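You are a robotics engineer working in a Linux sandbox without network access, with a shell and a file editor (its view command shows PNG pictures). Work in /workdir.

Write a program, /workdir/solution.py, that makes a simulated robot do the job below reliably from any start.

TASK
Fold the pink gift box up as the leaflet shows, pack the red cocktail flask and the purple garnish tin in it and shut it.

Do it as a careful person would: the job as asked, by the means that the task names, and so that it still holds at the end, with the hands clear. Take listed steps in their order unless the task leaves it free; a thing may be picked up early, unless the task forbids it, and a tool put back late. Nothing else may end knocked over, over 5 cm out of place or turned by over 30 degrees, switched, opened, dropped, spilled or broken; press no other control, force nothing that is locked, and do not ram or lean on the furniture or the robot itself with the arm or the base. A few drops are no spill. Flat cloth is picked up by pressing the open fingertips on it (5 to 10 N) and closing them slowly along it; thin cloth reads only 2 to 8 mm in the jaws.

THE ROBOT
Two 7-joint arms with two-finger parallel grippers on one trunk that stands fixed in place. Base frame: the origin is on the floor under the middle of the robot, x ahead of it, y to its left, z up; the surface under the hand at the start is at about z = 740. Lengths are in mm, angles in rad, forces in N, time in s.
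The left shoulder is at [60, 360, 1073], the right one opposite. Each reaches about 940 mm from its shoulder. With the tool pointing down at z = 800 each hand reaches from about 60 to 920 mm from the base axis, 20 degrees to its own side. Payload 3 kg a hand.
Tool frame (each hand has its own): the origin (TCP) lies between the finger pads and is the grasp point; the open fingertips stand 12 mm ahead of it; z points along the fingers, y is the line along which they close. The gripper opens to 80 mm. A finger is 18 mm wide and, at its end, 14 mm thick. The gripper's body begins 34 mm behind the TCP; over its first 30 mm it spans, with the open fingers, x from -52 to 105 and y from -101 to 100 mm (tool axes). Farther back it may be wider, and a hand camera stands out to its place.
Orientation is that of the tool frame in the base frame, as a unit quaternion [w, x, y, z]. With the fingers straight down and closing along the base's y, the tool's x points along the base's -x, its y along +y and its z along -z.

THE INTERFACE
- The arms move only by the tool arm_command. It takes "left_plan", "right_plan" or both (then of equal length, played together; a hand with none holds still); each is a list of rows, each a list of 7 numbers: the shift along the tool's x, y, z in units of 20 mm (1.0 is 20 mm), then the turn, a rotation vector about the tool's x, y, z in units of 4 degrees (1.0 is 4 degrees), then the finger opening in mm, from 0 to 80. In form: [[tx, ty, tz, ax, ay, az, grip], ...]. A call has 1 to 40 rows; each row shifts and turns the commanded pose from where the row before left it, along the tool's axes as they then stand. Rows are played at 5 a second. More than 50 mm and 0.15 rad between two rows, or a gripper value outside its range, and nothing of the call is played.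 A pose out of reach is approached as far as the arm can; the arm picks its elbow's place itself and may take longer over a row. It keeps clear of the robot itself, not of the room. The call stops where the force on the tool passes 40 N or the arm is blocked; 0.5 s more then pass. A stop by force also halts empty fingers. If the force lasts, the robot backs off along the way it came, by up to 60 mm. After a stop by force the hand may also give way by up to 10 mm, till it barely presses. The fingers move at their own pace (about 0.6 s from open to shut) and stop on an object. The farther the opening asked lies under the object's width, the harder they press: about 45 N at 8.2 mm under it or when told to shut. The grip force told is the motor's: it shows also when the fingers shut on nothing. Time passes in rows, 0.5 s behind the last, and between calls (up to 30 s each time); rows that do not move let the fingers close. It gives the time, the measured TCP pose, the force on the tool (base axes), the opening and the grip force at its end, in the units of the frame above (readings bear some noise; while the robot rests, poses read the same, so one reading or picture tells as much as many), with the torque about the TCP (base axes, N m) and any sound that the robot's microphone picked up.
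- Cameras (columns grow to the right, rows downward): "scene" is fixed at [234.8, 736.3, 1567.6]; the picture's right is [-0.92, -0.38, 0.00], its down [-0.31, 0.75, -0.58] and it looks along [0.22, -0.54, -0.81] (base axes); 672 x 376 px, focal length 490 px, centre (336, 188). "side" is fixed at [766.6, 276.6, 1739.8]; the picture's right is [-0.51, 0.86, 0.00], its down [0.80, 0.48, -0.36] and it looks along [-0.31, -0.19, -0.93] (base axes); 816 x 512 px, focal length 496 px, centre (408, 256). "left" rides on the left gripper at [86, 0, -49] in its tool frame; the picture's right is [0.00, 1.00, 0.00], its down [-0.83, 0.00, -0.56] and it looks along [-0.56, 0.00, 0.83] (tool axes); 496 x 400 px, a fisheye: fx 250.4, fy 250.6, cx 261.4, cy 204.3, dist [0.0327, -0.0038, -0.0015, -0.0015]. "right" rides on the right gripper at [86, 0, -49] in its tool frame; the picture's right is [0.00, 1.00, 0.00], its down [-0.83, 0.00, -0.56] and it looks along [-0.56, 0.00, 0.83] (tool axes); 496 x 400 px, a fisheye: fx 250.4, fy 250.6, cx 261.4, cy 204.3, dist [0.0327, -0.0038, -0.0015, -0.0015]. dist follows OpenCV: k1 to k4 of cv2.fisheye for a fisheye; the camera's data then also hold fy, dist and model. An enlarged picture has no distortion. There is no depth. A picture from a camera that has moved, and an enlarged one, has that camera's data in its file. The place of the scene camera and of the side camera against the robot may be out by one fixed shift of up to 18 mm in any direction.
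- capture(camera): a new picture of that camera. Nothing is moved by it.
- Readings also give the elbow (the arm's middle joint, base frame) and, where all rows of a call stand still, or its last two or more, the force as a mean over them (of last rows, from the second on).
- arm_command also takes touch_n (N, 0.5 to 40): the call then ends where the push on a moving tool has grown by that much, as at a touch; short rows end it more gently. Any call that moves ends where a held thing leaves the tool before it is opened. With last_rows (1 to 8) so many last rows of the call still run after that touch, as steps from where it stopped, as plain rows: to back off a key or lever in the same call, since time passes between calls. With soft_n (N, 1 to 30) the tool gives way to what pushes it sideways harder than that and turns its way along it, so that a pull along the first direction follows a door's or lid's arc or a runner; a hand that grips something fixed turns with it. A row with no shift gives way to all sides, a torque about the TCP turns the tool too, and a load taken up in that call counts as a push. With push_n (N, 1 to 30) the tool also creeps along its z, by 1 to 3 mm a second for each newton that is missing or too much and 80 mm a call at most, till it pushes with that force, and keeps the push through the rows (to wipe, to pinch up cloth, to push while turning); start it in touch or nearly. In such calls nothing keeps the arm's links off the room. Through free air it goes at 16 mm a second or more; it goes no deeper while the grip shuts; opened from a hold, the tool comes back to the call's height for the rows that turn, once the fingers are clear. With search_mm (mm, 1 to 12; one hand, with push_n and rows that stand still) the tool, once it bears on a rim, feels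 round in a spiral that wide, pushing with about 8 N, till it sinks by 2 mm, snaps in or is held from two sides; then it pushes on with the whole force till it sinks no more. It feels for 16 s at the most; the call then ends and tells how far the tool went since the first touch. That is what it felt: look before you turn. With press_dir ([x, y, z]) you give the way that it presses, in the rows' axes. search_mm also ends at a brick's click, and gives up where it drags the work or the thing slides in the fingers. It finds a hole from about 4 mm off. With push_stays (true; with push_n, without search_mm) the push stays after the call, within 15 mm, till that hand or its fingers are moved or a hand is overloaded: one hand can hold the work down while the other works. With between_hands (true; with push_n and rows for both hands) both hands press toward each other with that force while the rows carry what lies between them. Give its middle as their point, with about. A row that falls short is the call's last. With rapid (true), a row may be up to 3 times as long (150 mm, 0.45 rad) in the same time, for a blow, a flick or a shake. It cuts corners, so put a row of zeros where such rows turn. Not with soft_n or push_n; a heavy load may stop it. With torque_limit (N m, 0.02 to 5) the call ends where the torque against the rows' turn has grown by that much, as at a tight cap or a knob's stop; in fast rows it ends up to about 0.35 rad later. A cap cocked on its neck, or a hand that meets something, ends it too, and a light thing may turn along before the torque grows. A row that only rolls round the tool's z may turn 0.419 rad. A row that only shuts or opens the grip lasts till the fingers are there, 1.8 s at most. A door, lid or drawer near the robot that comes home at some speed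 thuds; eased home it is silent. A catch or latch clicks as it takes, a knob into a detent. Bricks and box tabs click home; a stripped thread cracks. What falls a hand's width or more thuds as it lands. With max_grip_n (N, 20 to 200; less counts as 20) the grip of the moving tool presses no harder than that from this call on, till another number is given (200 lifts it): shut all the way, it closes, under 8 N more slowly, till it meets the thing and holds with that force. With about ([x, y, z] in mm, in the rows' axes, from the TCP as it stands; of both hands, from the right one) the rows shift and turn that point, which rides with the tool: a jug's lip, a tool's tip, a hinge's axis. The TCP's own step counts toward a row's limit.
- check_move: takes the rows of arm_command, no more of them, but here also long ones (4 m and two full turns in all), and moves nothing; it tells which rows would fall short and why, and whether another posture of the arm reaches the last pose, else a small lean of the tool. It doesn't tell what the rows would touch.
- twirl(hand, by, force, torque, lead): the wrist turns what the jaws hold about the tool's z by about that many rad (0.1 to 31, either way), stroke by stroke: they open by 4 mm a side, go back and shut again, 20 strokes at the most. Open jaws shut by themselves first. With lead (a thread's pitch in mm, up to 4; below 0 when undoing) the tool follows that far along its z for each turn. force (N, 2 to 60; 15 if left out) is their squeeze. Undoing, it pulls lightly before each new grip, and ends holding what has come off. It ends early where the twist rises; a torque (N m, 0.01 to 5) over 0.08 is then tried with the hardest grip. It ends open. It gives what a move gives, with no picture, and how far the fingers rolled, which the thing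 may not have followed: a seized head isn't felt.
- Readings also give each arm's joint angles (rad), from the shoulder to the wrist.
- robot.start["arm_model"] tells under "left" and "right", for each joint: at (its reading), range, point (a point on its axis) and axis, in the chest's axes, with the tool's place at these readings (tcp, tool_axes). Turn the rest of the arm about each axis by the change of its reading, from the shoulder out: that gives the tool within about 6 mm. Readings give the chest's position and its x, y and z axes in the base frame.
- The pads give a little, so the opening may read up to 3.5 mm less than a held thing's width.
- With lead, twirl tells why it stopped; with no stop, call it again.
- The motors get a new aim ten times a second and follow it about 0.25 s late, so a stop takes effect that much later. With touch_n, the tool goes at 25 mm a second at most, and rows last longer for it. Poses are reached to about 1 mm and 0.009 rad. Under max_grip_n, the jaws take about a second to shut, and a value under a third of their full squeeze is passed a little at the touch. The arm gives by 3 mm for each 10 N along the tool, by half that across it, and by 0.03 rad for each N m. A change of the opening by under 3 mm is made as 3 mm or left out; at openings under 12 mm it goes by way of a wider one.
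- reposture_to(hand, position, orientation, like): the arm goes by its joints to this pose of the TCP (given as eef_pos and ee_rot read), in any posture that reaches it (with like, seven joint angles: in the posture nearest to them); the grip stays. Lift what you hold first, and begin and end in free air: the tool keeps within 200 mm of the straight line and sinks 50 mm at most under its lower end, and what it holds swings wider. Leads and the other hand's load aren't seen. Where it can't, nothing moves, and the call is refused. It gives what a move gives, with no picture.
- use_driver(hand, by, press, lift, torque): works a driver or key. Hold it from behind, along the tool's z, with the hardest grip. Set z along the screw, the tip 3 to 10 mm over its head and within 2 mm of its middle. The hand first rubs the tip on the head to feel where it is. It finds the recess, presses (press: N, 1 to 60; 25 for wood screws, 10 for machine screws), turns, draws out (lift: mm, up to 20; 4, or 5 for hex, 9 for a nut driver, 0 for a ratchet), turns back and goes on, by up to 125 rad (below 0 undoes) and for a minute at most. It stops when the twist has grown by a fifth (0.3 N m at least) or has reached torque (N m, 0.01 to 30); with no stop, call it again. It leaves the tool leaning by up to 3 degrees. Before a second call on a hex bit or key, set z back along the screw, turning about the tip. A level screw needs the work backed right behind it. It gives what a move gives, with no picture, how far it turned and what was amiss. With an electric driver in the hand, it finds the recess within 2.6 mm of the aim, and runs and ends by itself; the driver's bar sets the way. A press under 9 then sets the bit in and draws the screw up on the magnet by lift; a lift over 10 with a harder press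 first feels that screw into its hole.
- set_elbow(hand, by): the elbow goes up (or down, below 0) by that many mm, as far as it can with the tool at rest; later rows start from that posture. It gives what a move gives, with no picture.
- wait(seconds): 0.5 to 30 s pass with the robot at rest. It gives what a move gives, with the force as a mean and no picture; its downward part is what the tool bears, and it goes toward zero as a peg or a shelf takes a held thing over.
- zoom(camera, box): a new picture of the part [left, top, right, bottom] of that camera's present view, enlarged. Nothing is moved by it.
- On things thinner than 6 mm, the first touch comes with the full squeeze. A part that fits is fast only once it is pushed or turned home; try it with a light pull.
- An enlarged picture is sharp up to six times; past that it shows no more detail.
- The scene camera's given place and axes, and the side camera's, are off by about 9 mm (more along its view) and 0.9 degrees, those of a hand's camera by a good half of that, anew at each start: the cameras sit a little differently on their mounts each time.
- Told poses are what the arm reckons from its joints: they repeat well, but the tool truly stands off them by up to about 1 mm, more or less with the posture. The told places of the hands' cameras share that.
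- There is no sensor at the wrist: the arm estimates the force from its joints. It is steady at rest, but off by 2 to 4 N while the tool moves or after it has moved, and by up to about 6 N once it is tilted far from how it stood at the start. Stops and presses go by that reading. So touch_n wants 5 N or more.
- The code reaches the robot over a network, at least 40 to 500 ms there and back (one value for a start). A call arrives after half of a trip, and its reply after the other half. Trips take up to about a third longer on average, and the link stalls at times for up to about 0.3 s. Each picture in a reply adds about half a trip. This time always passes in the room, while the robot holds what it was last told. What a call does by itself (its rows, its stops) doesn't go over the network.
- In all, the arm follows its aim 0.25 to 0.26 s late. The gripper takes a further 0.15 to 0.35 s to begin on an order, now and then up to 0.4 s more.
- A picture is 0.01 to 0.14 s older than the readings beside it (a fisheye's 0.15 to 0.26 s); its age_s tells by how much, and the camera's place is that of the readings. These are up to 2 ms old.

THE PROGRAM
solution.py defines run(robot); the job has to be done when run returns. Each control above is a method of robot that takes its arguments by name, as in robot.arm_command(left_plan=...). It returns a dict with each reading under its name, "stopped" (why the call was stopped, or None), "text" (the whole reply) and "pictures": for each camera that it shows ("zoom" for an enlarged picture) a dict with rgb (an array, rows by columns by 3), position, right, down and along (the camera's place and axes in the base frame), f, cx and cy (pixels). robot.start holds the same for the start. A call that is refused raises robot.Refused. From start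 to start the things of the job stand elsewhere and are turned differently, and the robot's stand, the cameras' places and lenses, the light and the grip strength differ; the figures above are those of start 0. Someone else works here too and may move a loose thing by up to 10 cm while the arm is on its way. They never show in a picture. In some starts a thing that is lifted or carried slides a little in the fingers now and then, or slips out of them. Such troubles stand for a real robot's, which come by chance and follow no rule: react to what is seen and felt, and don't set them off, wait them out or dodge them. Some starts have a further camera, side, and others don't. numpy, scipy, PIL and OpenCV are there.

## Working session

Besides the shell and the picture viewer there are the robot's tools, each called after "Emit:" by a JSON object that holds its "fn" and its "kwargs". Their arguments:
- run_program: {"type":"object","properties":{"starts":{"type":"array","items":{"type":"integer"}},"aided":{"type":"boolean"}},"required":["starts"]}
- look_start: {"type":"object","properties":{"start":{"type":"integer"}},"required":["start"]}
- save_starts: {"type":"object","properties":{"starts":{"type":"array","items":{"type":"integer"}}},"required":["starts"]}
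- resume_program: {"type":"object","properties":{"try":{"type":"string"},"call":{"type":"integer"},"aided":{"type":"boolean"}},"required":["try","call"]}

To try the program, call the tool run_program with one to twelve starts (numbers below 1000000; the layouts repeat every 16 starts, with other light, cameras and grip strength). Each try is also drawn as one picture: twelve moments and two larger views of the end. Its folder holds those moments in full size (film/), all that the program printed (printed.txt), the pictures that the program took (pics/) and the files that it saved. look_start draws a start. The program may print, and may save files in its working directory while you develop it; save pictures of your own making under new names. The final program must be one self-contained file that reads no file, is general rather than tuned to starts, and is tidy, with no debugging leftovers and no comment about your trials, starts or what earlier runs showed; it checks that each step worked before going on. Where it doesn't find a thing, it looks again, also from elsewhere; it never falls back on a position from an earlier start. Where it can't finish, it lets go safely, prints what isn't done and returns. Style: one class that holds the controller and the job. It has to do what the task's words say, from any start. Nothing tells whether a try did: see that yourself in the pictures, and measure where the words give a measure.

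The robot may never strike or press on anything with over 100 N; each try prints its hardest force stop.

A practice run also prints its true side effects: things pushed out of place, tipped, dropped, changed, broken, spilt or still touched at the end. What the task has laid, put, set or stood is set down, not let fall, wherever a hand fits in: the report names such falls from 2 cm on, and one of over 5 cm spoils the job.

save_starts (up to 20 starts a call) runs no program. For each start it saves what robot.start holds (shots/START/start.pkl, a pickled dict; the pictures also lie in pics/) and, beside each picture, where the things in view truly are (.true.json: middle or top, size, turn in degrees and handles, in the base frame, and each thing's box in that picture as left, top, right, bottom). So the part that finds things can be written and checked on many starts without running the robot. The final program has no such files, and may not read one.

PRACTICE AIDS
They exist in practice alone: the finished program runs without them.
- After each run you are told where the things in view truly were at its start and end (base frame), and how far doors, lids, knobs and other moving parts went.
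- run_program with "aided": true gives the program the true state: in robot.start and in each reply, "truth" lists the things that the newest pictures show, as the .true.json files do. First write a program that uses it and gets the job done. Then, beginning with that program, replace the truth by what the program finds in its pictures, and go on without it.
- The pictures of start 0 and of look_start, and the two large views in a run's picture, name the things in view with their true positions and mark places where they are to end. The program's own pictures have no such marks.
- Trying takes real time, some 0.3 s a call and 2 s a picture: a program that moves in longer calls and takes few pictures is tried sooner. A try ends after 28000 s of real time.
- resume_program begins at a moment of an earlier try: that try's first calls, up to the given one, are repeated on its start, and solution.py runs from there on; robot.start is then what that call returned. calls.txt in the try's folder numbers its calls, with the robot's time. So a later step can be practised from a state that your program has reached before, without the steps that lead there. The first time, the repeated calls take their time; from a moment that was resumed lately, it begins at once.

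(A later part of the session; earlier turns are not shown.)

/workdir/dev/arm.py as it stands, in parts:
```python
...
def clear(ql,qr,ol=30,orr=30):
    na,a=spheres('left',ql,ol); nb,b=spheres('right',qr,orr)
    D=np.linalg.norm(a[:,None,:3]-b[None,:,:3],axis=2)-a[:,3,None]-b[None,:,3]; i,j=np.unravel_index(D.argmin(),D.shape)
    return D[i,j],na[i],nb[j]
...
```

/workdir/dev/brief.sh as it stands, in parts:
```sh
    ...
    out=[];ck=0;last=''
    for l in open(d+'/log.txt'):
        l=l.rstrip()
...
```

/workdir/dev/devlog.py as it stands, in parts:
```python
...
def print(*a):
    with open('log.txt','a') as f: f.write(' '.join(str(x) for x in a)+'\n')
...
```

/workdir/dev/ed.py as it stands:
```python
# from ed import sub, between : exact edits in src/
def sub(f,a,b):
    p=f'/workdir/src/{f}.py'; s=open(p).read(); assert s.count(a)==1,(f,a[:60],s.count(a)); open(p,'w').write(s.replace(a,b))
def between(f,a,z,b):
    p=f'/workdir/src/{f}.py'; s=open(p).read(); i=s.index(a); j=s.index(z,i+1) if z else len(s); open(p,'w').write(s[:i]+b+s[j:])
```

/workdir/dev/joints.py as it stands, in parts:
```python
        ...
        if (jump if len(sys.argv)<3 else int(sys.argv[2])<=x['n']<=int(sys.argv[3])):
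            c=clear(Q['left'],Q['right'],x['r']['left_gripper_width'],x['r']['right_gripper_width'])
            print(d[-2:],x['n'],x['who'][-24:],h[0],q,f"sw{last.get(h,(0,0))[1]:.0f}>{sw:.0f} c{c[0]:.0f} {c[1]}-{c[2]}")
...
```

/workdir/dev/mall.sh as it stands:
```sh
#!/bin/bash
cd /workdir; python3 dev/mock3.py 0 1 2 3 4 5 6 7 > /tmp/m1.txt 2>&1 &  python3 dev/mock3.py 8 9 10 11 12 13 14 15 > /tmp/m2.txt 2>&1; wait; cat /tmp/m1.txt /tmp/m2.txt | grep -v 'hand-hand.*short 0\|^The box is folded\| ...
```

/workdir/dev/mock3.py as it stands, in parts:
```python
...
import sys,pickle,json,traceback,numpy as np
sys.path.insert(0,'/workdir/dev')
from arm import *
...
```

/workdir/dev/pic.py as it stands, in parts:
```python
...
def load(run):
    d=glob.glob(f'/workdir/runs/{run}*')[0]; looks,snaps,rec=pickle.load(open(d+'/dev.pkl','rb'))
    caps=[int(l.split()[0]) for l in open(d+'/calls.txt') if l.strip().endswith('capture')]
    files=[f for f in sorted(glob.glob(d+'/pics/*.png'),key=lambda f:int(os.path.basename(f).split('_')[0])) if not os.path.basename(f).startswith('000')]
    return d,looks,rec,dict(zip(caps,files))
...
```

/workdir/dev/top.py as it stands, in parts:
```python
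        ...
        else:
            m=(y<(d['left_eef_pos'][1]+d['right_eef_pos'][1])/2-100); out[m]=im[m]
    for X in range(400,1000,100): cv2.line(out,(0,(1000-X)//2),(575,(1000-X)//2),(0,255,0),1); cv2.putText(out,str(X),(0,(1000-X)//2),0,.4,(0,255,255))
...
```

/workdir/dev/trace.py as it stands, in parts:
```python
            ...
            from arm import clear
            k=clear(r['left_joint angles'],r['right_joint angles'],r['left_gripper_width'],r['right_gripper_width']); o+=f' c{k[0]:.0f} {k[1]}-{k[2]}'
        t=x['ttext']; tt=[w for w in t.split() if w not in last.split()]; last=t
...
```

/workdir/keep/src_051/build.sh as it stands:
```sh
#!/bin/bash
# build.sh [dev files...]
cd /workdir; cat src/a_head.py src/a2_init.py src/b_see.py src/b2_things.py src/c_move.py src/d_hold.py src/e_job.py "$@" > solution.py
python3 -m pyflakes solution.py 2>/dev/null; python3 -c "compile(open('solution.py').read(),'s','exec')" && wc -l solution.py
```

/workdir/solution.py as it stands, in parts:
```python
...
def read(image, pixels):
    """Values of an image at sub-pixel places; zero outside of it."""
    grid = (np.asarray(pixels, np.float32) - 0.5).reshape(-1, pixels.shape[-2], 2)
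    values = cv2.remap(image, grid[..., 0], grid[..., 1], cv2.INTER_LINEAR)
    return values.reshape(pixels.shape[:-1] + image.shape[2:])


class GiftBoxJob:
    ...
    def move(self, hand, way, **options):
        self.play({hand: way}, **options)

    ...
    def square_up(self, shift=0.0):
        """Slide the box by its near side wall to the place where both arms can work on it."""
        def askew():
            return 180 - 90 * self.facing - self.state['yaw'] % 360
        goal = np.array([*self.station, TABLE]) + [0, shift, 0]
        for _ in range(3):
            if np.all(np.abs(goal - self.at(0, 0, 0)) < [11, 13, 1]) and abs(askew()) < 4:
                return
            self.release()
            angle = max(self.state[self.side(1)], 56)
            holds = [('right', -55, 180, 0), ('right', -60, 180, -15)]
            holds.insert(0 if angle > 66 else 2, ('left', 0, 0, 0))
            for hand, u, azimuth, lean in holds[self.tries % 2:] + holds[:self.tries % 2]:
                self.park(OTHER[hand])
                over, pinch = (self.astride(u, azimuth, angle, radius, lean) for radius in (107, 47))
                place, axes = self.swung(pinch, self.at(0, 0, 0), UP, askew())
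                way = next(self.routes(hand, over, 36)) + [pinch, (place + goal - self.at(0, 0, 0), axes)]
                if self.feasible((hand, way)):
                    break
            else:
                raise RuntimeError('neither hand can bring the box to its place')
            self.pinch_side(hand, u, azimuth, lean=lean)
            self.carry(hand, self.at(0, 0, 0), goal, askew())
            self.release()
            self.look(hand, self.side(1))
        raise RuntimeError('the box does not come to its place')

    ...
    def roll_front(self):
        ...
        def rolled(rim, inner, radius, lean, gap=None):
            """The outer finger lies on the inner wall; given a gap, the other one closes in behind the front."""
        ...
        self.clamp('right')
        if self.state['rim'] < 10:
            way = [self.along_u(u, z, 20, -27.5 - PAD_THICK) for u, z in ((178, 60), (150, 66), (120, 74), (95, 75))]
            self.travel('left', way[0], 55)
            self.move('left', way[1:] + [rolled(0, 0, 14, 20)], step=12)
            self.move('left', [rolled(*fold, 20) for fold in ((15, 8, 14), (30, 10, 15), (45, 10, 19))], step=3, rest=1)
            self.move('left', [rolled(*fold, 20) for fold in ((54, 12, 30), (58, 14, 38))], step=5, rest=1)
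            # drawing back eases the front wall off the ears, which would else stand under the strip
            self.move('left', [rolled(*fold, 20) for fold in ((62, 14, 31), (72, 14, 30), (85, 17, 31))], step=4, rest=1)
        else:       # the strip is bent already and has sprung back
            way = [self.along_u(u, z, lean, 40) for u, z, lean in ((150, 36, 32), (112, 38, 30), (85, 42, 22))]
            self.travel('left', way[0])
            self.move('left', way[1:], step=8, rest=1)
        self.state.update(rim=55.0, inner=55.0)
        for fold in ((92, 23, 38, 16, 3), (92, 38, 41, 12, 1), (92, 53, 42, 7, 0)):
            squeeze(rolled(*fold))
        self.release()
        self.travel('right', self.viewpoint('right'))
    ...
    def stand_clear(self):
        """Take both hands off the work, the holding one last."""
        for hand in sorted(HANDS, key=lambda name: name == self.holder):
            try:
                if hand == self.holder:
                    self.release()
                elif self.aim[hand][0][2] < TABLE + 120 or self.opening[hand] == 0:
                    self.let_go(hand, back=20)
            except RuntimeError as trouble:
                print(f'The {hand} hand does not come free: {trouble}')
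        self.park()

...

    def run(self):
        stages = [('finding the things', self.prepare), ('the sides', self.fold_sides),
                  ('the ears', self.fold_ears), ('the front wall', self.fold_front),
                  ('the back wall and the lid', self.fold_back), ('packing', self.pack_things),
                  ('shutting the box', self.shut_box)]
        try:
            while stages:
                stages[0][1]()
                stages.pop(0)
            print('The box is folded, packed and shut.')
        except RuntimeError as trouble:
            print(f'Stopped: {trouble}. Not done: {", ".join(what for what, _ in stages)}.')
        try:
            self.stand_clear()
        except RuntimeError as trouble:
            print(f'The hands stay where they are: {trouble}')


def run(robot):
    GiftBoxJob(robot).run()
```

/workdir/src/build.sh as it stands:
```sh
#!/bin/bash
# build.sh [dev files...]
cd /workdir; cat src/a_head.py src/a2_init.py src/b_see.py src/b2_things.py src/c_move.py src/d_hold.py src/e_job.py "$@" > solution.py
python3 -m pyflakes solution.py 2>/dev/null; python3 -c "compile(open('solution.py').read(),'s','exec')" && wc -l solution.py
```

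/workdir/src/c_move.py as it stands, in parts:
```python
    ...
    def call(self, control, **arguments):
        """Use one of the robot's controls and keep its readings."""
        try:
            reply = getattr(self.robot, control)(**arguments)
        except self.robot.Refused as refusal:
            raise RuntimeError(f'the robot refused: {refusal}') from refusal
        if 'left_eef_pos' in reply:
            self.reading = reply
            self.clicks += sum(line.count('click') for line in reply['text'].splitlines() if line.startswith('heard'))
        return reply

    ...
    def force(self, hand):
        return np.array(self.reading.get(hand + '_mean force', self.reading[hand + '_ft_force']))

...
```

```bash
cd /workdir; cat > dev/margins.py <<'E'
# margins.py RUNS : forces, fit shares, angles
import sys,glob,pickle,re,numpy as np,collections
sys.path.insert(0,'/workdir/dev')
from arm import clear
F=collections.defaultdict(list); S=collections.defaultdict(list); A=collections.defaultdict(list); C=collections.defaultdict(list)
for pat in sys.argv[1:]:
  for d in sorted(glob.glob(f'/workdir/runs/{pat}*')):
    looks,snaps,rec=pickle.load(open(d+'/dev.pkl','rb')); k=d.split('start')[1]; steps=sorted((n,v[1]) for n,v in snaps.items())
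    def stp(n): return ''.join(w[:5]+'_' for w in [w for m,w in steps if m<n][-1].split() if w not in('the','a','in'))
    for x in rec:
        r=x['r']
        for h in ('left','right'):
            f=np.linalg.norm(r.get(h+'_mean force',r[h+'_ft_force']))
            if f>12: F[stp(x['n'])+h[0]].append((round(f),k,x['n']))
        if np.linalg.norm(np.subtract(r['left_eef_pos'],r['right_eef_pos']))<400:
            c=clear(r['left_joint angles'],r['right_joint angles'],r['left_gripper_width'],r['right_gripper_width'])
            if c[0]<16: C[stp(x['n'])+c[1]+'-'+c[2]].append((round(c[0]),k,x['n']))
    for l in open(d+'/log.txt'):
        m=re.match(r'\[\d+\] #(\d+) (\S+) (\w) n(\d+) ([\d.]+)',l)
        if m:
            key=stp(int(m[1]))+m[2]+m[3]; S[key].append((float(m[5]),int(m[4]),k,int(m[1])))
            for n,a,b in re.findall(r'([a-z]+[+-]?)(-?\d+)/(-?\d+)',l): A[key+' '+n].append((int(a),int(b)))
print('FORCES'); [print(' ',k,sorted(v)[::-1][:2]) for k,v in F.items()]
print('CLEAR'); [print(' ',k,sorted(v)[:2],len(v)) for k,v in C.items()]
print('SHARES'); [print(' ',k,min(v),'mincount',min(x[1] for x in v)) for k,v in S.items() if min(v)[0]<0.85 or min(x[1] for x in v)<65]
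print('ANGLES'); [print(' ',k,len(v),'seen',min(a for a,b in v),max(a for a,b in v),'true',min(b for a,b in v),max(b for a,b in v)) for k,v in A.items() if len(v)>2 or max(abs(a-b) for a,b in v)>9]
E
python3 dev/margins.py 050 051
```

```text
FORCES
  raise_near_side_r [(27, '46', 47), (27, '46', 45)]
  raise_near_side_l [(32, '33', 74), (31, '34', 74)]
  raise_far_side_r [(28, '45', 118), (28, '38', 158)]
  raise_far_side_l [(15, '38', 151), (13, '38', 152)]
  fold_back_ear_l [(15, '34', 205), (15, '26', 181)]
  raise_front_wall_r [(13, '45', 243), (13, '45', 242)]
  lock_front_wall_r [(15, '45', 252), (14, '45', 253)]
  lock_front_wall_l [(28, '45', 274), (28, '38', 310)]
  creas_wing_l [(31, '45', 331), (31, '45', 330)]
  creas_wing_r [(18, '47', 326), (17, '46', 263)]
  creas_flap_l [(31, '45', 356), (30, '45', 358)]
  raise_back_wall_l [(16, '36', 367), (16, '33', 423)]
  shut_lid_l [(14, '40', 620), (14, '38', 502)]
  creas_flap_r [(17, '45', 354), (16, '34', 352)]
  set_sides_uprig_r [(15, '40', 204), (15, '40', 203)]
  fold_front_ear_r [(14, '40', 239), (13, '45', 185)]
CLEAR
  fold_front_ear_motor-l7 [(11, '33', 172), (11, '33', 173)] 6
  raise_front_wall_hand-hand [(3, '45', 242), (4, '36', 212)] 24
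  creas_wing_hand-hand [(11, '47', 351), (11, '47', 352)] 39
  raise_near_side_hand-hand [(10, '36', 47), (11, '36', 46)] 18
  set_sides_uprig_hand-hand [(15, '26', 120), (15, '38', 188)] 4
  fold_front_ear_hand-hand [(13, '36', 147), (13, '36', 148)] 13
  raise_far_side_motor-l6 [(13, '36', 86), (13, '36', 87)] 10
SHARES
  creas_flap_crease_flapr (0.84, 97, '46', 316) mincount 65
  raise_back_wall_pinch_sidel (0.84, 76, '40', 442) mincount 74
ANGLES
  raise_near_side_raise_near_sidel s+ 11 seen 40 47 true 40 46
  raise_far_side_square_upr s+ 11 seen 43 48 true 40 46
  raise_far_side_raise_far_sidel s- 11 seen 43 46 true 42 44
  set_sides_uprig_clampl s+ 11 seen 74 75 true 74 75
  set_sides_uprig_set_sidesl s- 22 seen 42 79 true 41 79
  fold_front_ear_fold_earl fe- 12 seen 84 87 true 81 83
  fold_front_ear_fold_earl fe+ 12 seen 82 87 true 79 83
  fold_back_ear_fold_earr be- 12 seen 80 83 true 80 84
  fold_back_ear_fold_earr be+ 12 seen 80 84 true 80 84
  raise_front_wall_raise_frontl fr 12 seen 51 52 true 49 50
  lock_front_wall_roll_frontl fr 12 seen 87 91 true 90 90
  creas_wing_crease_wingr w+ 24 seen 90 93 true 88 92
  creas_wing_crease_wingr w- 24 seen 0 93 true 0 92
  creas_wing_square_upl s+ 5 seen 89 90 true 89 89
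  creas_flap_crease_flapr fl 12 seen 48 51 true 47 48
  raise_back_wall_raise_backr ba 12 seen 42 43 true 32 40
  raise_back_wall_raise_backr fl 12 seen 50 54 true 45 48
  shut_lid_clampr s+ 12 seen 90 91 true 89 90
  shut_lid_bring_lid_overr ba 12 seen 24 41 true 30 39
  shut_lid_bring_lid_overr fl 12 seen 43 51 true 45 48
  shut_lid_tuck_flapl li 12 seen 66 69 true 65 68
  shut_lid_tuck_flapl be+ 11 seen 80 84 true 90 90
  shut_lid_shut_lidr ba 10 seen 88 89 true 88 89
  shut_lid_shut_lidr li 12 seen 91 94 true 91 93
  pack_flask_packl li 7 seen 0 0 true 6 12
  pack_flask_packl fl 3 seen 51 54 true 45 48
  pack_flask_deliverl li 7 seen 0 0 true 6 12
  shut_lid_clampr fl 3 seen 54 54 true 47 48
  pack_flask_deliverl ba 4 seen 42 42 true 31 34
  pack_tin_packl ba 5 seen 42 42 true 31 36
  pack_tin_packl li 6 seen 0 0 true 7 12
  pack_tin_deliverl ba 5 seen 42 42 true 31 36
  pack_tin_deliverl li 6 seen 0 0 true 7 12
  shut_lid_clampr ba 8 seen 39 41 true 30 34
  shut_lid_clampr li 6 seen 0 0 true 7 12
  shut_lid_pinch_sidel li 6 seen 0 0 true 7 12
```

```bash
cd /workdir; python3 - <<'E'
import sys; sys.path.insert(0,'dev')
from ed import *
sub('d_hold',"""            for hand, u, azimuth, lean in holds[self.tries % 2:] + holds[:self.tries % 2]:
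""","""            first = self.tries % 2 if self.state['back'] < 8 else 0     # a raised lid is in the right hand's way
            for hand, u, azimuth, lean in holds[first:] + holds[:first]:
""")
E
src/build.sh; awk 'length>120{print FILENAME":"FNR": "length}' src/*.py; grep -n "#" solution.py | cut -c1-170 | head -80; python3 - <<'E'
import re
s=open('/workdir/solution.py').read()
names=set(re.findall(r'^\s*def (\w+)',s,re.M))|set(re.findall(r'\b([A-Z][A-Z_]{1,})\b',s))
print([n for n in names if len(re.findall(r'\b'+n+r'\b',s))<2])
E
```

```text
1623 solution.py
src/d_hold.py:301: 121
16:DOWN = np.diag([-1.0, 1.0, -1.0])   # fingers down, camera toward the robot
22:ELBOW_OUT = {'left': 0.3, 'right': 0.1}     # the third joint's angle (rad) at which the arms have most room
23:CRAMPED, REACH = 345.0, 785.0       # an upright hand works between these distances from its shoulder
25:TIP = 12.0                          # fingertips ahead of the TCP
26:PAD_HALF = 8.8                      # half the width of a fingertip
28:HAND_BLOCKS = (((-26, 26), (-101, 101), (-95, -34)),    # body, camera and wrist, in the tool's axes
30:CARD_HALF = 1.4                     # half the thickness of the card
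31:CREASE_Z = 1.5                      # creases above the table
33:WALL = 53.0                         # from the foot crease to the top of a wall
38:MOUNT = {(hand, k): 6.0 if k < 3 else 0.6 for hand in HANDS for k in range(6)}   # how far a camera may be out
40:THINGS = {'flask': (52.0, 90.0), 'tin': (52.0, 52.0)}   # width and length of the body
41:SWEEP = {'flask': 74.0, 'tin': 50.0}                    # how far it reaches from the fingers, with a margin
43:LOW_GRIP, HIGH_GRIP = 3.0, 8.7      # fingertips above the table; a high grip keeps the hand above the box's walls
44:LEANS = (0, 15, 25, 35, 45)         # a hand that leans reaches farther
45:LEEWAY = 28.0                       # what the fingers need beside the card
46:CAP = 19.0                          # of the flask, beyond its body
48:AREA = ((200.0, 1100.0), (-700.0, 850.0))   # where things are looked for
50:MAP_ORIGIN = np.array([340.0, 140.0])       # the base's middle in the map of panels
51:EDGE_NOISE = 2.0                            # pixels
52:EDGE_ON = 0.15                              # a panel seen under a flatter angle (rad) shows no pink
142:OPEN_BOX = {**dict.fromkeys(PANELS, 90.0), 'back': 40.0, 'lid': 0.0, 'flap': 50.0}    # as it stands to be packed
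165:        self.home = {}              # each arm's joint angles at its place of rest
166:        self.holder = None          # the hand that holds the card
167:        self.pinching = False       # whether it does so by the near side wall, or by pressing
169:        self.cast = {}              # the table's colour in each camera
177:    # ------------------------------------------------------------ pictures
239:    # ------------------------------------------------------------ box model
425:    # ------------------------------------------------------------ table, flask and tin
443:        for level in (0.5, 0.8, 1.1):       # pink card in shadow is nearly as red as the flask
446:                if cv2.contourArea(contour, True) < 0:      # an outer edge, not that of a hole
472:    # ------------------------------------------------------------ arms
623:        outward = self.axes[:, 0] * -(axes[:, 2] @ self.axes[:, 0])     # the way it leans, from the other hand
631:            if self.state['inner'] < 80:    # only the locked front keeps the wall from springing back
643:    # ------------------------------------------------------------ poses at the box
691:    # ------------------------------------------------------------ looking
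769:    # ------------------------------------------------------------ holding and moving the box
782:        downward = 0.28 * homeward / np.linalg.norm(homeward) - UP   # a loaded arm slides outward
797:            tilt = max(angle, 56.0)     # any flatter, and the hand would meet the table
849:            first = self.tries % 2 if self.state['back'] < 8 else 0     # a raised lid is in the right hand's way
873:        clear = np.array([self.edge + 40, middle[1], TABLE + 35])    # of what stands farther back
882:    # ------------------------------------------------------------ folding
933:        if floor < -1.3:        # the panel juts out over the table's edge
1015:            aside = su * 9 * ramp(angle, 70, 130) * (sv > 0)    # from the holding hand
1068:            # drawing back eases the front wall off the ears, which would else stand under the strip
1070:        else:       # the strip is bent already and has sprung back
1079:        for firmness in (2, 5, 8):      # leaning inward, the fingers lift the tabs as they drag over the base
1084:                squeeze(self.along_u(78.1, 1, 0, 0), 2)     # the palm presses the tabs into their slots
1088:        if self.clicks:     # free of the fingers, the inner wall can sink the rest of the way
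1105:        detour = [self.tool((-370, -121, 140), 90)] if sv < 0 else []     # round the left arm
1137:        self.dwell(3)       # this bends the flap in again
1143:    # ------------------------------------------------------------ shutting
1163:            bent = (rest - slope) * (0.08 if lid < 15 else 0.45)    # a crease that was bent before gives more
1165:            lean = -np.clip(slope - flap - 42, 25, 68)              # so that the flap stays clear of the palm
1234:    # ------------------------------------------------------------ the flask and the tin
1416:            if name == 'flask':     # the tin may leave no room for the fingers
1471:    # ------------------------------------------------------------ the job
1506:        roomy = 0.3 * x + 15        # farther left, the left forearm would be in the right hand's way
['RETR_LIST', 'CHAIN_APPROX_SIMPLE', '__init__', 'MORPH_BLACKHAT', 'MORPH_CLOSE', 'TCP', 'TM_CCORR', 'BORDER_CONSTANT', 'INTER_LINEAR']
```

```bash
cd /workdir; python3 - <<'E'
import sys; sys.path.insert(0,'dev')
from ed import *
sub('d_hold',"""            self.move('left', [rolled(*fold, 20) for fold in ((62, 14, 31), (72, 14, 30), (85, 17, 31))], step=4, rest=1)
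""","""            folds = (62, 14, 31), (72, 14, 30), (85, 17, 31)
            self.move('left', [rolled(*fold, 20) for fold in folds], step=4, rest=1)
""")
sub('e_job',"""    def run(self):
""","""    def run(self):
        \"\"\"Go through the stages; whatever happens, end with the hands clear.\"\"\"
""")
sub('e_job',"""        except RuntimeError as trouble:
            print(f'Stopped:""","""        except (RuntimeError, ValueError, IndexError, cv2.error) as trouble:
            print(f'Stopped:""")
E
src/build.sh; awk 'length>120{print FILENAME":"FNR": "length}' solution.py; dev/mall.sh 2>&1 | grep -v "^   put\|haul" | cut -c1-120 | grep -v START | sort | uniq -c | sort -rn | head; grep -c "The box is folded" /tmp/m1.txt /tmp/m2.txt
```

```text
1625 solution.py
      4   fold_ear                                       16 motor-l7       sw[-2, 18] short 0 lim 0.27 l4
      3   raise_back                                     16 motor-hand     sw[3, -5] short 0 lim 0.16 l4
      1   raise_far_side/square_up/pinch_side/approach/travel   14 upper-l6       sw[-6, -7] short 0 lim 0.22 l4
      1   raise_far_side/fold                            17 motor-l6       sw[3, 14] short 0 lim 0.47 l4
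      1   raise_far_side/fold                            17 motor-l6       sw[3, 13] short 0 lim 0.47 l4
      1   raise_far_side/fold                            15 motor-l6       sw[2, 15] short 0 lim 0.41 r2
      1   fold_ear                                       12 motor-l7       sw[-5, 17] short 0 lim 0.06 l4
      1   fold_ear                                       11 motor-l7       sw[-5, 17] short 0 lim 0.06 l4
      1   fold_ear                                        9 motor-l7       sw[-6, 17] short 0 lim 0.06 l4
/tmp/m1.txt:8
/tmp/m2.txt:8
```

Emit:
{"fn": "run_program", "kwargs": {"starts": [48,49,50,51,52,53,54,55,56,57,60,61]}}

```text
start 48: the program ran to its end; ended at 538 s after 356 calls; force stops 1, the hardest at 45 N; side effects: gift box front is still touched; gift box roll is still touched; gift box inner is still touched; picture: runs/052_start48/film.png
truly, at the start (base frame, mm): pink gift box middle [458.0, 306.0, 741.0], turned -176.0 degrees; red cocktail flask middle [666.0, -131.0, 749.0], turned -35.0 degrees; pink gift box inside top [458.0, 304.0, 743.0], turned -176.0 degrees; purple garnish tin middle [408.0, -93.0, 748.0], turned 162.0 degrees; pink gift box left front ear middle [553.0, 421.0, 741.0], turned to -0.0 degrees (shut 90.0, open 0.0); pink gift box front wall middle [450.0, 414.0, 741.0], turned to -0.0 degrees (shut 90.0, open 0.0); pink gift box wall top middle [448.0, 444.0, 741.0], turned to -0.0 degrees (shut 90.0, open 0.0); pink gift box left side middle [561.0, 314.0, 741.0], turned to -0.0 degrees (shut 90.0, open 0.0); pink gift box inner wall middle [446.0, 473.0, 741.0], turned to -0.0 degrees (shut 90.0, open 0.0); leaflet middle [780.0, 342.0, 873.0], turned -88.0 degrees; pink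 gift box right front ear middle [348.0, 406.0, 741.0], turned to -0.0 degrees (shut 90.0, open 0.0); pink gift box left lid wing middle [567.0, 99.0, 741.0], turned to 0.0 degrees (shut 90.0, open 0.0); pink gift box lid flap middle [481.0, -3.0, 741.0], turned to 0.0 degrees (shut 90.0, open 0.0); pink gift box left back ear middle [569.0, 207.0, 741.0], turned to 0.0 degrees (shut 90.0, open 0.0); pink gift box right side middle [355.0, 298.0, 741.0], turned to -0.0 degrees (shut 90.0, open 0.0); pink gift box back wall middle [466.0, 198.0, 741.0], turned to -0.0 degrees (shut 90.0, open 0.0)
truly, at the end (base frame, mm): pink gift box middle [453.0, 142.0, 799.0], turned 179.0 degrees; red cocktail flask middle [666.0, -131.0, 749.0], turned -35.0 degrees; pink gift box inside top [453.0, 139.0, 800.0], turned 179.0 degrees; purple garnish tin middle [577.0, -218.0, 748.0], turned 161.0 degrees; pink gift box inner wall middle [454.0, 215.0, 882.0], turned to 134.1 degrees (shut 90.0, open 0.0); pink gift box wall top middle [454.0, 239.0, 879.0], turned to -25.8 degrees (shut 90.0, open 0.0); pink gift box front wall middle [454.0, 227.0, 852.0], turned to 50.8 degrees (shut 90.0, open 0.0); pink gift box right front ear middle [402.0, 209.0, 855.0], turned to 84.6 degrees (shut 90.0, open 0.0); pink gift box left front ear middle [507.0, 204.0, 857.0], turned to 88.8 degrees (shut 90.0, open 0.0); pink gift box right back ear middle [390.0, 39.0, 793.0], turned to 42.9 degrees (shut 90.0, open 0.0); pink gift box right side middle [372.0, 135.0, 823.0], turned to 80.6 degrees (shut 90.0, open 0.0); pink gift box left side middle [534.0, 131.0, 825.0], turned to 78.5 degrees (shut 90.0, open 0.0); pink gift box back wall middle [451.0, 39.0, 766.0], turned to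 5.2 degrees (shut 90.0, open 0.0); pink gift box right lid wing middle [357.0, -64.0, 751.0], turned to 1.4 degrees (shut 90.0, open 0.0); pink gift box left back ear middle [504.0, 52.0, 803.0], turned to 82.2 degrees (shut 90.0, open 0.0); pink gift box lid middle [449.0, -63.0, 752.0], turned to 9.2 degrees (shut 90.0, open 0.0)
truly, parts that move: pink gift box left front ear turns from 90 (shut) to 0 (open) degrees: -0 at the start, -0 to 141.3 on the way, 88.8 at the end; pink gift box front wall turns from 90 (shut) to 0 (open) degrees: -0 at the start, -1.4 to 91.2 on the way, 50.8 at the end; pink gift box wall top turns from 90 (shut) to 0 (open) degrees: -0 at the start, -25.8 to 97.6 on the way, -25.8 at the end; pink gift box left side turns from 90 (shut) to 0 (open) degrees: -0 at the start, -0 to 131.7 on the way, 78.5 at the end; pink gift box inner wall turns from 90 (shut) to 0 (open) degrees: -0 at the start, -0.2 to 134.1 on the way, 134.1 at the end; pink gift box right front ear turns from 90 (shut) to 0 (open) degrees: -0 at the start, -0 to 138.6 on the way, 84.6 at the end; pink gift box left lid wing turns from 90 (shut) to 0 (open) degrees: 0 at the start, 0 to 0.3 on the way, 0.3 at the end; pink gift box lid flap turns from 90 (shut) to 0 (open) degrees: 0 at the start, -0.3 to 0 on the way, -0.1 at the end
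lock the front wall: stopped in row 1 (left hand): the held thing left the tool; the commanded pose is now the measured one
lock the front wall: not done yet
lock the front wall: stopped in row 3 (left hand): the force on the tool passed its limit at 45 N (the readings are from after the stop); the commanded pose is now the measured one
Stopped: the right hand finds no way. Not done: the front wall, the back wall and the lid, packing, shutting the box.
The hands stay where they are: the right hand finds no way

start 49: the program ran to its end; ended at 857 s after 492 calls; force stops 0; side effects: none; picture: runs/052_start49/film.png
truly, at the start (base frame, mm): pink gift box middle [545.0, 201.0, 741.0], turned -163.0 degrees; red cocktail flask middle [483.0, -146.0, 749.0], turned 141.0 degrees; pink gift box inside top [546.0, 199.0, 743.0], turned -163.0 degrees; purple garnish tin middle [730.0, -186.0, 748.0], turned -81.0 degrees; pink gift box wall top middle [506.0, 333.0, 741.0], turned to -0.0 degrees (shut 90.0, open 0.0); pink gift box inner wall middle [498.0, 362.0, 741.0], turned to -0.0 degrees (shut 90.0, open 0.0); pink gift box front wall middle [515.0, 305.0, 741.0], turned to -0.0 degrees (shut 90.0, open 0.0); pink gift box right front ear middle [416.0, 275.0, 741.0], turned to -0.0 degrees (shut 90.0, open 0.0); pink gift box left front ear middle [614.0, 333.0, 741.0], turned to -0.0 degrees (shut 90.0, open 0.0); pink gift box right side middle [446.0, 172.0, 741.0], turned to -0.0 degrees (shut 90.0, open 0.0); pink gift box left side middle [644.0, 230.0, 741.0], turned to -0.0 degrees (shut 90.0, open 0.0); pink gift box back wall middle [576.0, 97.0, 741.0], turned to -0.0 degrees (shut 90.0, open 0.0); leaflet middle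 [840.0, 371.0, 873.0], turned -88.0 degrees; pink gift box right back ear middle [477.0, 68.0, 741.0], turned to 0.0 degrees (shut 90.0, open 0.0); pink gift box left back ear middle [675.0, 127.0, 741.0], turned to 0.0 degrees (shut 90.0, open 0.0)
truly, at the end (base frame, mm): pink gift box middle [507.0, 183.0, 741.0], turned -179.0 degrees; red cocktail flask middle [503.0, 204.0, 752.0], turned -89.0 degrees; pink gift box inside top [507.0, 181.0, 743.0], turned -179.0 degrees; purple garnish tin middle [506.0, 147.0, 751.0], turned -170.0 degrees; pink gift box wall top middle [506.0, 261.0, 795.0], turned to 89.0 degrees (shut 90.0, open 0.0); pink gift box right front ear middle [459.0, 260.0, 768.0], turned to 89.6 degrees (shut 90.0, open 0.0); pink gift box front wall middle [506.0, 264.0, 768.0], turned to 89.5 degrees (shut 90.0, open 0.0); pink gift box lid flap middle [506.0, 253.0, 773.0], turned to 87.5 degrees (shut 90.0, open 0.0); pink gift box inner wall middle [506.0, 257.0, 768.0], turned to 90.2 degrees (shut 90.0, open 0.0); pink gift box left front ear middle [553.0, 261.0, 768.0], turned to 89.6 degrees (shut 90.0, open 0.0); pink gift box right back ear middle [460.0, 104.0, 768.0], turned to 89.5 degrees (shut 90.0, open 0.0); red oak chip tin middle [495.0, 770.0, 763.0], turned -90.0 degrees; pink gift box back wall middle [507.0, 100.0, 768.0], turned to 87.6 degrees (shut 90.0, open 0.0); pink gift box left back ear middle [555.0, 105.0, 768.0], turned to 89.4 degrees (shut 90.0, open 0.0); pink gift box lid middle [507.0, 175.0, 795.0], turned to 92.2 degrees (shut 90.0, open 0.0); blue almond dish middle [600.0, 765.0, 754.0], turned -90.0 degrees
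truly, parts that move: pink gift box wall top turns from 90 (shut) to 0 (open) degrees: -0 at the start, -0 to 97.2 on the way, 89 at the end; pink gift box inner wall turns from 90 (shut) to 0 (open) degrees: -0 at the start, -0 to 107.4 on the way, 90.2 at the end; pink gift box front wall turns from 90 (shut) to 0 (open) degrees: -0 at the start, -0.5 to 91.1 on the way, 89.5 at the end; pink gift box right front ear turns from 90 (shut) to 0 (open) degrees: -0 at the start, -0 to 133.7 on the way, 89.6 at the end; pink gift box left front ear turns from 90 (shut) to 0 (open) degrees: -0 at the start, -0 to 139.2 on the way, 89.6 at the end; pink gift box right side turns from 90 (shut) to 0 (open) degrees: -0 at the start, -0 to 126.7 on the way, 90 at the end; pink gift box left side turns from 90 (shut) to 0 (open) degrees: -0 at the start, -0 to 133.2 on the way, 89.3 at the end; pink gift box back wall turns from 90 (shut) to 0 (open) degrees: -0 at the start, -0.5 to 90.5 on the way, 87.6 at the end
The box is folded, packed and shut.

start 50: the program ran to its end; ended at 924 s after 491 calls; force stops 0; side effects: none; picture: runs/052_start50/film.png
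truly, at the start (base frame, mm): pink gift box middle [555.0, 152.0, 741.0], turned -168.0 degrees; red cocktail flask middle [618.0, -227.0, 749.0], turned -91.0 degrees; pink gift box inside top [555.0, 150.0, 743.0], turned -168.0 degrees; purple garnish tin middle [444.0, -122.0, 748.0], turned -172.0 degrees; pink gift box lid flap middle [622.0, -150.0, 741.0], turned to 0.0 degrees (shut 90.0, open 0.0); pink gift box right lid wing middle [511.0, -78.0, 741.0], turned to 0.0 degrees (shut 90.0, open 0.0); pink gift box lid middle [600.0, -54.0, 741.0], turned to 0.0 degrees (shut 90.0, open 0.0); pink gift box right front ear middle [431.0, 235.0, 741.0], turned to -0.0 degrees (shut 90.0, open 0.0); pink gift box left lid wing middle [691.0, -38.0, 741.0], turned to 0.0 degrees (shut 90.0, open 0.0); pink gift box front wall middle [531.0, 258.0, 741.0], turned to -0.0 degrees (shut 90.0, open 0.0); pink gift box wall top middle [525.0, 287.0, 741.0], turned to -0.0 degrees (shut 90.0, open 0.0); pink gift box inner wall middle [518.0, 315.0, 741.0], turned to -0.0 degrees (shut 90.0, open 0.0); pink gift box right side middle [454.0, 129.0, 741.0], turned to -0.0 degrees (shut 90.0, open 0.0); pink gift box back wall middle [578.0, 46.0, 741.0], turned to -0.0 degrees (shut 90.0, open 0.0); pink gift box right back ear middle [477.0, 25.0, 741.0], turned to 0.0 degrees (shut 90.0, open 0.0); pink gift box left front ear middle [632.0, 279.0, 741.0], turned to -0.0 degrees (shut 90.0, open 0.0)
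truly, at the end (base frame, mm): pink gift box middle [508.0, 181.0, 741.0], turned 178.0 degrees; red cocktail flask middle [506.0, 202.0, 752.0], turned -92.0 degrees; pink gift box inside top [508.0, 179.0, 743.0], turned 178.0 degrees; purple garnish tin middle [508.0, 143.0, 751.0], turned 96.0 degrees; pink gift box wall top middle [511.0, 259.0, 795.0], turned to 89.5 degrees (shut 90.0, open 0.0); red oak chip tin middle [495.0, 720.0, 763.0], turned -90.0 degrees; pink gift box right front ear middle [463.0, 261.0, 768.0], turned to 89.6 degrees (shut 90.0, open 0.0); pink gift box front wall middle [511.0, 263.0, 768.0], turned to 89.5 degrees (shut 90.0, open 0.0); pink gift box lid flap middle [510.0, 251.0, 775.0], turned to 88.2 degrees (shut 90.0, open 0.0); pink gift box inner wall middle [511.0, 256.0, 768.0], turned to 89.7 degrees (shut 90.0, open 0.0); pink gift box left front ear middle [558.0, 258.0, 768.0], turned to 89.6 degrees (shut 90.0, open 0.0); pink gift box right back ear middle [458.0, 104.0, 768.0], turned to 89.5 degrees (shut 90.0, open 0.0); pink gift box back wall middle [505.0, 98.0, 768.0], turned to 87.5 degrees (shut 90.0, open 0.0); blue almond dish middle [600.0, 715.0, 754.0], turned -90.0 degrees; pink gift box left back ear middle [553.0, 101.0, 768.0], turned to 89.4 degrees (shut 90.0, open 0.0); pink gift box lid middle [508.0, 174.0, 796.0], turned to 91.4 degrees (shut 90.0, open 0.0)
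truly, parts that move: pink gift box lid flap turns from 90 (shut) to 0 (open) degrees: 0 at the start, -9.4 to 115.3 on the way, 88.2 at the end; pink gift box right lid wing turns from 90 (shut) to 0 (open) degrees: 0 at the start, -0.3 to 150 on the way, 89.4 at the end; pink gift box lid turns from 90 (shut) to 0 (open) degrees: 0 at the start, -0.2 to 91.4 on the way, 91.4 at the end; pink gift box right front ear turns from 90 (shut) to 0 (open) degrees: -0 at the start, -0 to 135 on the way, 89.6 at the end; pink gift box left lid wing turns from 90 (shut) to 0 (open) degrees: 0 at the start, 0 to 150.8 on the way, 89.9 at the end; pink gift box front wall turns from 90 (shut) to 0 (open) degrees: -0 at the start, -1.4 to 91.2 on the way, 89.5 at the end; pink gift box wall top turns from 90 (shut) to 0 (open) degrees: -0 at the start, -0.3 to 97.6 on the way, 89.5 at the end; pink gift box inner wall turns from 90 (shut) to 0 (open) degrees: -0 at the start, -0.1 to 109.4 on the way, 89.7 at the end
The box is folded, packed and shut.

start 51: the program ran to its end; ended at 1089 s after 580 calls; force stops 0; side effects: none; picture: runs/052_start51/film.png
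truly, at the start (base frame, mm): pink gift box middle [649.0, 300.0, 741.0], turned 17.0 degrees; red cocktail flask middle [631.0, -22.0, 749.0], turned 77.0 degrees; pink gift box inside top [649.0, 301.0, 743.0], turned 17.0 degrees; purple garnish tin middle [865.0, 46.0, 748.0], turned 150.0 degrees; pink gift box left side middle [551.0, 269.0, 741.0], turned to -0.0 degrees (shut 90.0, open 0.0); pink gift box left back ear middle [519.0, 372.0, 741.0], turned to 0.0 degrees (shut 90.0, open 0.0); pink gift box back wall middle [617.0, 403.0, 741.0], turned to -0.0 degrees (shut 90.0, open 0.0); pink gift box left front ear middle [583.0, 166.0, 741.0], turned to -0.0 degrees (shut 90.0, open 0.0); pink gift box left lid wing middle [497.0, 477.0, 741.0], turned to 0.0 degrees (shut 90.0, open 0.0); pink gift box front wall middle [682.0, 196.0, 741.0], turned to -0.0 degrees (shut 90.0, open 0.0); pink gift box lid middle [586.0, 501.0, 741.0], turned to 0.0 degrees (shut 90.0, open 0.0); pink gift box wall top middle [690.0, 168.0, 741.0], turned to -0.0 degrees (shut 90.0, open 0.0); pink gift box right side middle [748.0, 331.0, 741.0], turned to -0.0 degrees (shut 90.0, open 0.0); pink gift box right back ear middle [715.0, 433.0, 741.0], turned to 0.0 degrees (shut 90.0, open 0.0); pink gift box inner wall middle [699.0, 140.0, 741.0], turned to -0.0 degrees (shut 90.0, open 0.0); pink gift box right front ear middle [780.0, 228.0, 741.0], turned to -0.0 degrees (shut 90.0, open 0.0)
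truly, at the end (base frame, mm): pink gift box middle [554.0, 191.0, 741.0], turned 179.0 degrees; red cocktail flask middle [552.0, 212.0, 752.0], turned 89.0 degrees; pink gift box inside top [554.0, 189.0, 743.0], turned 179.0 degrees; purple garnish tin middle [554.0, 154.0, 751.0], turned 58.0 degrees; pink gift box wall top middle [556.0, 269.0, 795.0], turned to 88.7 degrees (shut 90.0, open 0.0); pink gift box right front ear middle [509.0, 270.0, 768.0], turned to 89.6 degrees (shut 90.0, open 0.0); pink gift box front wall middle [556.0, 273.0, 768.0], turned to 89.5 degrees (shut 90.0, open 0.0); pink gift box lid flap middle [556.0, 261.0, 774.0], turned to 89.0 degrees (shut 90.0, open 0.0); pink gift box inner wall middle [556.0, 265.0, 768.0], turned to 90.5 degrees (shut 90.0, open 0.0); pink gift box left front ear middle [603.0, 268.0, 768.0], turned to 89.6 degrees (shut 90.0, open 0.0); pink gift box right back ear middle [505.0, 113.0, 768.0], turned to 89.5 degrees (shut 90.0, open 0.0); pink gift box back wall middle [552.0, 108.0, 768.0], turned to 88.5 degrees (shut 90.0, open 0.0); pink gift box right lid wing middle [482.0, 190.0, 775.0], turned to 90.4 degrees (shut 90.0, open 0.0); pink gift box right side middle [477.0, 193.0, 768.0], turned to 89.8 degrees (shut 90.0, open 0.0); pink gift box lid middle [554.0, 184.0, 795.0], turned to 90.8 degrees (shut 90.0, open 0.0); pink gift box left back ear middle [600.0, 111.0, 768.0], turned to 89.5 degrees (shut 90.0, open 0.0)
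truly, parts that move: pink gift box left side turns from 90 (shut) to 0 (open) degrees: -0 at the start, -0 to 126.6 on the way, 89.2 at the end; pink gift box left back ear turns from 90 (shut) to 0 (open) degrees: 0 at the start, 0 to 141.3 on the way, 89.5 at the end; pink gift box back wall turns from 90 (shut) to 0 (open) degrees: -0 at the start, -1.6 to 90.5 on the way, 88.5 at the end; pink gift box left front ear turns from 90 (shut) to 0 (open) degrees: -0 at the start, -0 to 141.9 on the way, 89.6 at the end; pink gift box left lid wing turns from 90 (shut) to 0 (open) degrees: 0 at the start, 0 to 152 on the way, 90.7 at the end; pink gift box front wall turns from 90 (shut) to 0 (open) degrees: -0 at the start, -0.9 to 91.2 on the way, 89.5 at the end; pink gift box lid turns from 90 (shut) to 0 (open) degrees: 0 at the start, -0.8 to 90.8 on the way, 90.8 at the end; pink gift box wall top turns from 90 (shut) to 0 (open) degrees: -0 at the start, -0 to 97 on the way, 88.7 at the end
The box is folded, packed and shut.

start 52: the program ran to its end; ended at 804 s after 473 calls; force stops 0; side effects: none; picture: runs/052_start52/film.png
truly, at the start (base frame, mm): pink gift box middle [670.0, 89.0, 741.0], turned -160.0 degrees; red cocktail flask middle [585.0, -340.0, 749.0], turned -5.0 degrees; pink gift box inside top [671.0, 87.0, 743.0], turned -160.0 degrees; purple garnish tin middle [791.0, -290.0, 748.0], turned 150.0 degrees; pink gift box right front ear middle [536.0, 154.0, 741.0], turned to -0.0 degrees (shut 90.0, open 0.0); pink gift box wall top middle [622.0, 218.0, 741.0], turned to -0.0 degrees (shut 90.0, open 0.0); pink gift box front wall middle [633.0, 190.0, 741.0], turned to -0.0 degrees (shut 90.0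, open 0.0); pink gift box inner wall middle [612.0, 246.0, 741.0], turned to -0.0 degrees (shut 90.0, open 0.0); pink gift box right side middle [574.0, 53.0, 741.0], turned to -0.0 degrees (shut 90.0, open 0.0); pink gift box right lid wing middle [659.0, -145.0, 741.0], turned to 0.0 degrees (shut 90.0, open 0.0); pink gift box left front ear middle [729.0, 226.0, 741.0], turned to -0.0 degrees (shut 90.0, open 0.0); pink gift box lid flap middle [779.0, -201.0, 741.0], turned to 0.0 degrees (shut 90.0, open 0.0); pink gift box right back ear middle [612.0, -48.0, 741.0], turned to 0.0 degrees (shut 90.0, open 0.0); pink gift box left side middle [767.0, 125.0, 741.0], turned to -0.0 degrees (shut 90.0, open 0.0); pink gift box lid middle [744.0, -109.0, 741.0], turned to 0.0 degrees (shut 90.0, open 0.0); pink gift box back wall middle [708.0, -13.0, 741.0], turned to -0.0 degrees (shut 90.0, open 0.0)
truly, at the end (base frame, mm): pink gift box middle [607.0, 169.0, 741.0], turned 179.0 degrees; pink gift box inside top [607.0, 167.0, 743.0], turned 179.0 degrees; purple garnish tin middle [604.0, 127.0, 751.0], turned 59.0 degrees; red oak chip tin middle [595.0, 620.0, 763.0], turned -90.0 degrees; oak smoker top middle [592.0, 713.0, 759.0], turned -90.0 degrees; pink gift box wall top middle [608.0, 247.0, 795.0], turned to 88.2 degrees (shut 90.0, open 0.0); pink gift box right front ear middle [561.0, 248.0, 768.0], turned to 89.6 degrees (shut 90.0, open 0.0); pink gift box right back ear middle [559.0, 91.0, 768.0], turned to 89.5 degrees (shut 90.0, open 0.0); blue almond dish middle [700.0, 615.0, 754.0], turned -90.0 degrees; pink gift box front wall middle [608.0, 251.0, 768.0], turned to 89.5 degrees (shut 90.0, open 0.0); pink gift box lid flap middle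 [608.0, 239.0, 773.0], turned to 87.9 degrees (shut 90.0, open 0.0); pink gift box inner wall middle [608.0, 243.0, 769.0], turned to 91.0 degrees (shut 90.0, open 0.0); pink gift box back wall middle [606.0, 86.0, 768.0], turned to 88.0 degrees (shut 90.0, open 0.0); small whisky glass middle [700.0, 697.0, 780.0], turned -90.0 degrees; pink gift box left front ear middle [656.0, 247.0, 768.0], turned to 89.6 degrees (shut 90.0, open 0.0); pink gift box left back ear middle [654.0, 90.0, 768.0], turned to 89.5 degrees (shut 90.0, open 0.0)
truly, parts that move: pink gift box right front ear turns from 90 (shut) to 0 (open) degrees: -0 at the start, -0 to 138.4 on the way, 89.6 at the end; pink gift box wall top turns from 90 (shut) to 0 (open) degrees: -0 at the start, -0.4 to 97.9 on the way, 88.2 at the end; pink gift box front wall turns from 90 (shut) to 0 (open) degrees: -0 at the start, -1.9 to 91.2 on the way, 89.5 at the end; pink gift box inner wall turns from 90 (shut) to 0 (open) degrees: -0 at the start, -0.3 to 108.6 on the way, 91 at the end; pink gift box right side turns from 90 (shut) to 0 (open) degrees: -0 at the start, -0 to 126.7 on the way, 89.7 at the end; pink gift box right lid wing turns from 90 (shut) to 0 (open) degrees: 0 at the start, -0.1 to 146.6 on the way, 88 at the end; pink gift box left front ear turns from 90 (shut) to 0 (open) degrees: -0 at the start, -0.1 to 141.6 on the way, 89.6 at the end; pink gift box lid flap turns from 90 (shut) to 0 (open) degrees: 0 at the start, -17.7 to 115.2 on the way, 87.9 at the end
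The box is folded, packed and shut.

start 53: the program ran to its end; ended at 566 s after 379 calls; force stops 2, the hardest at 43 N; side effects: none; picture: runs/052_start53/film.png
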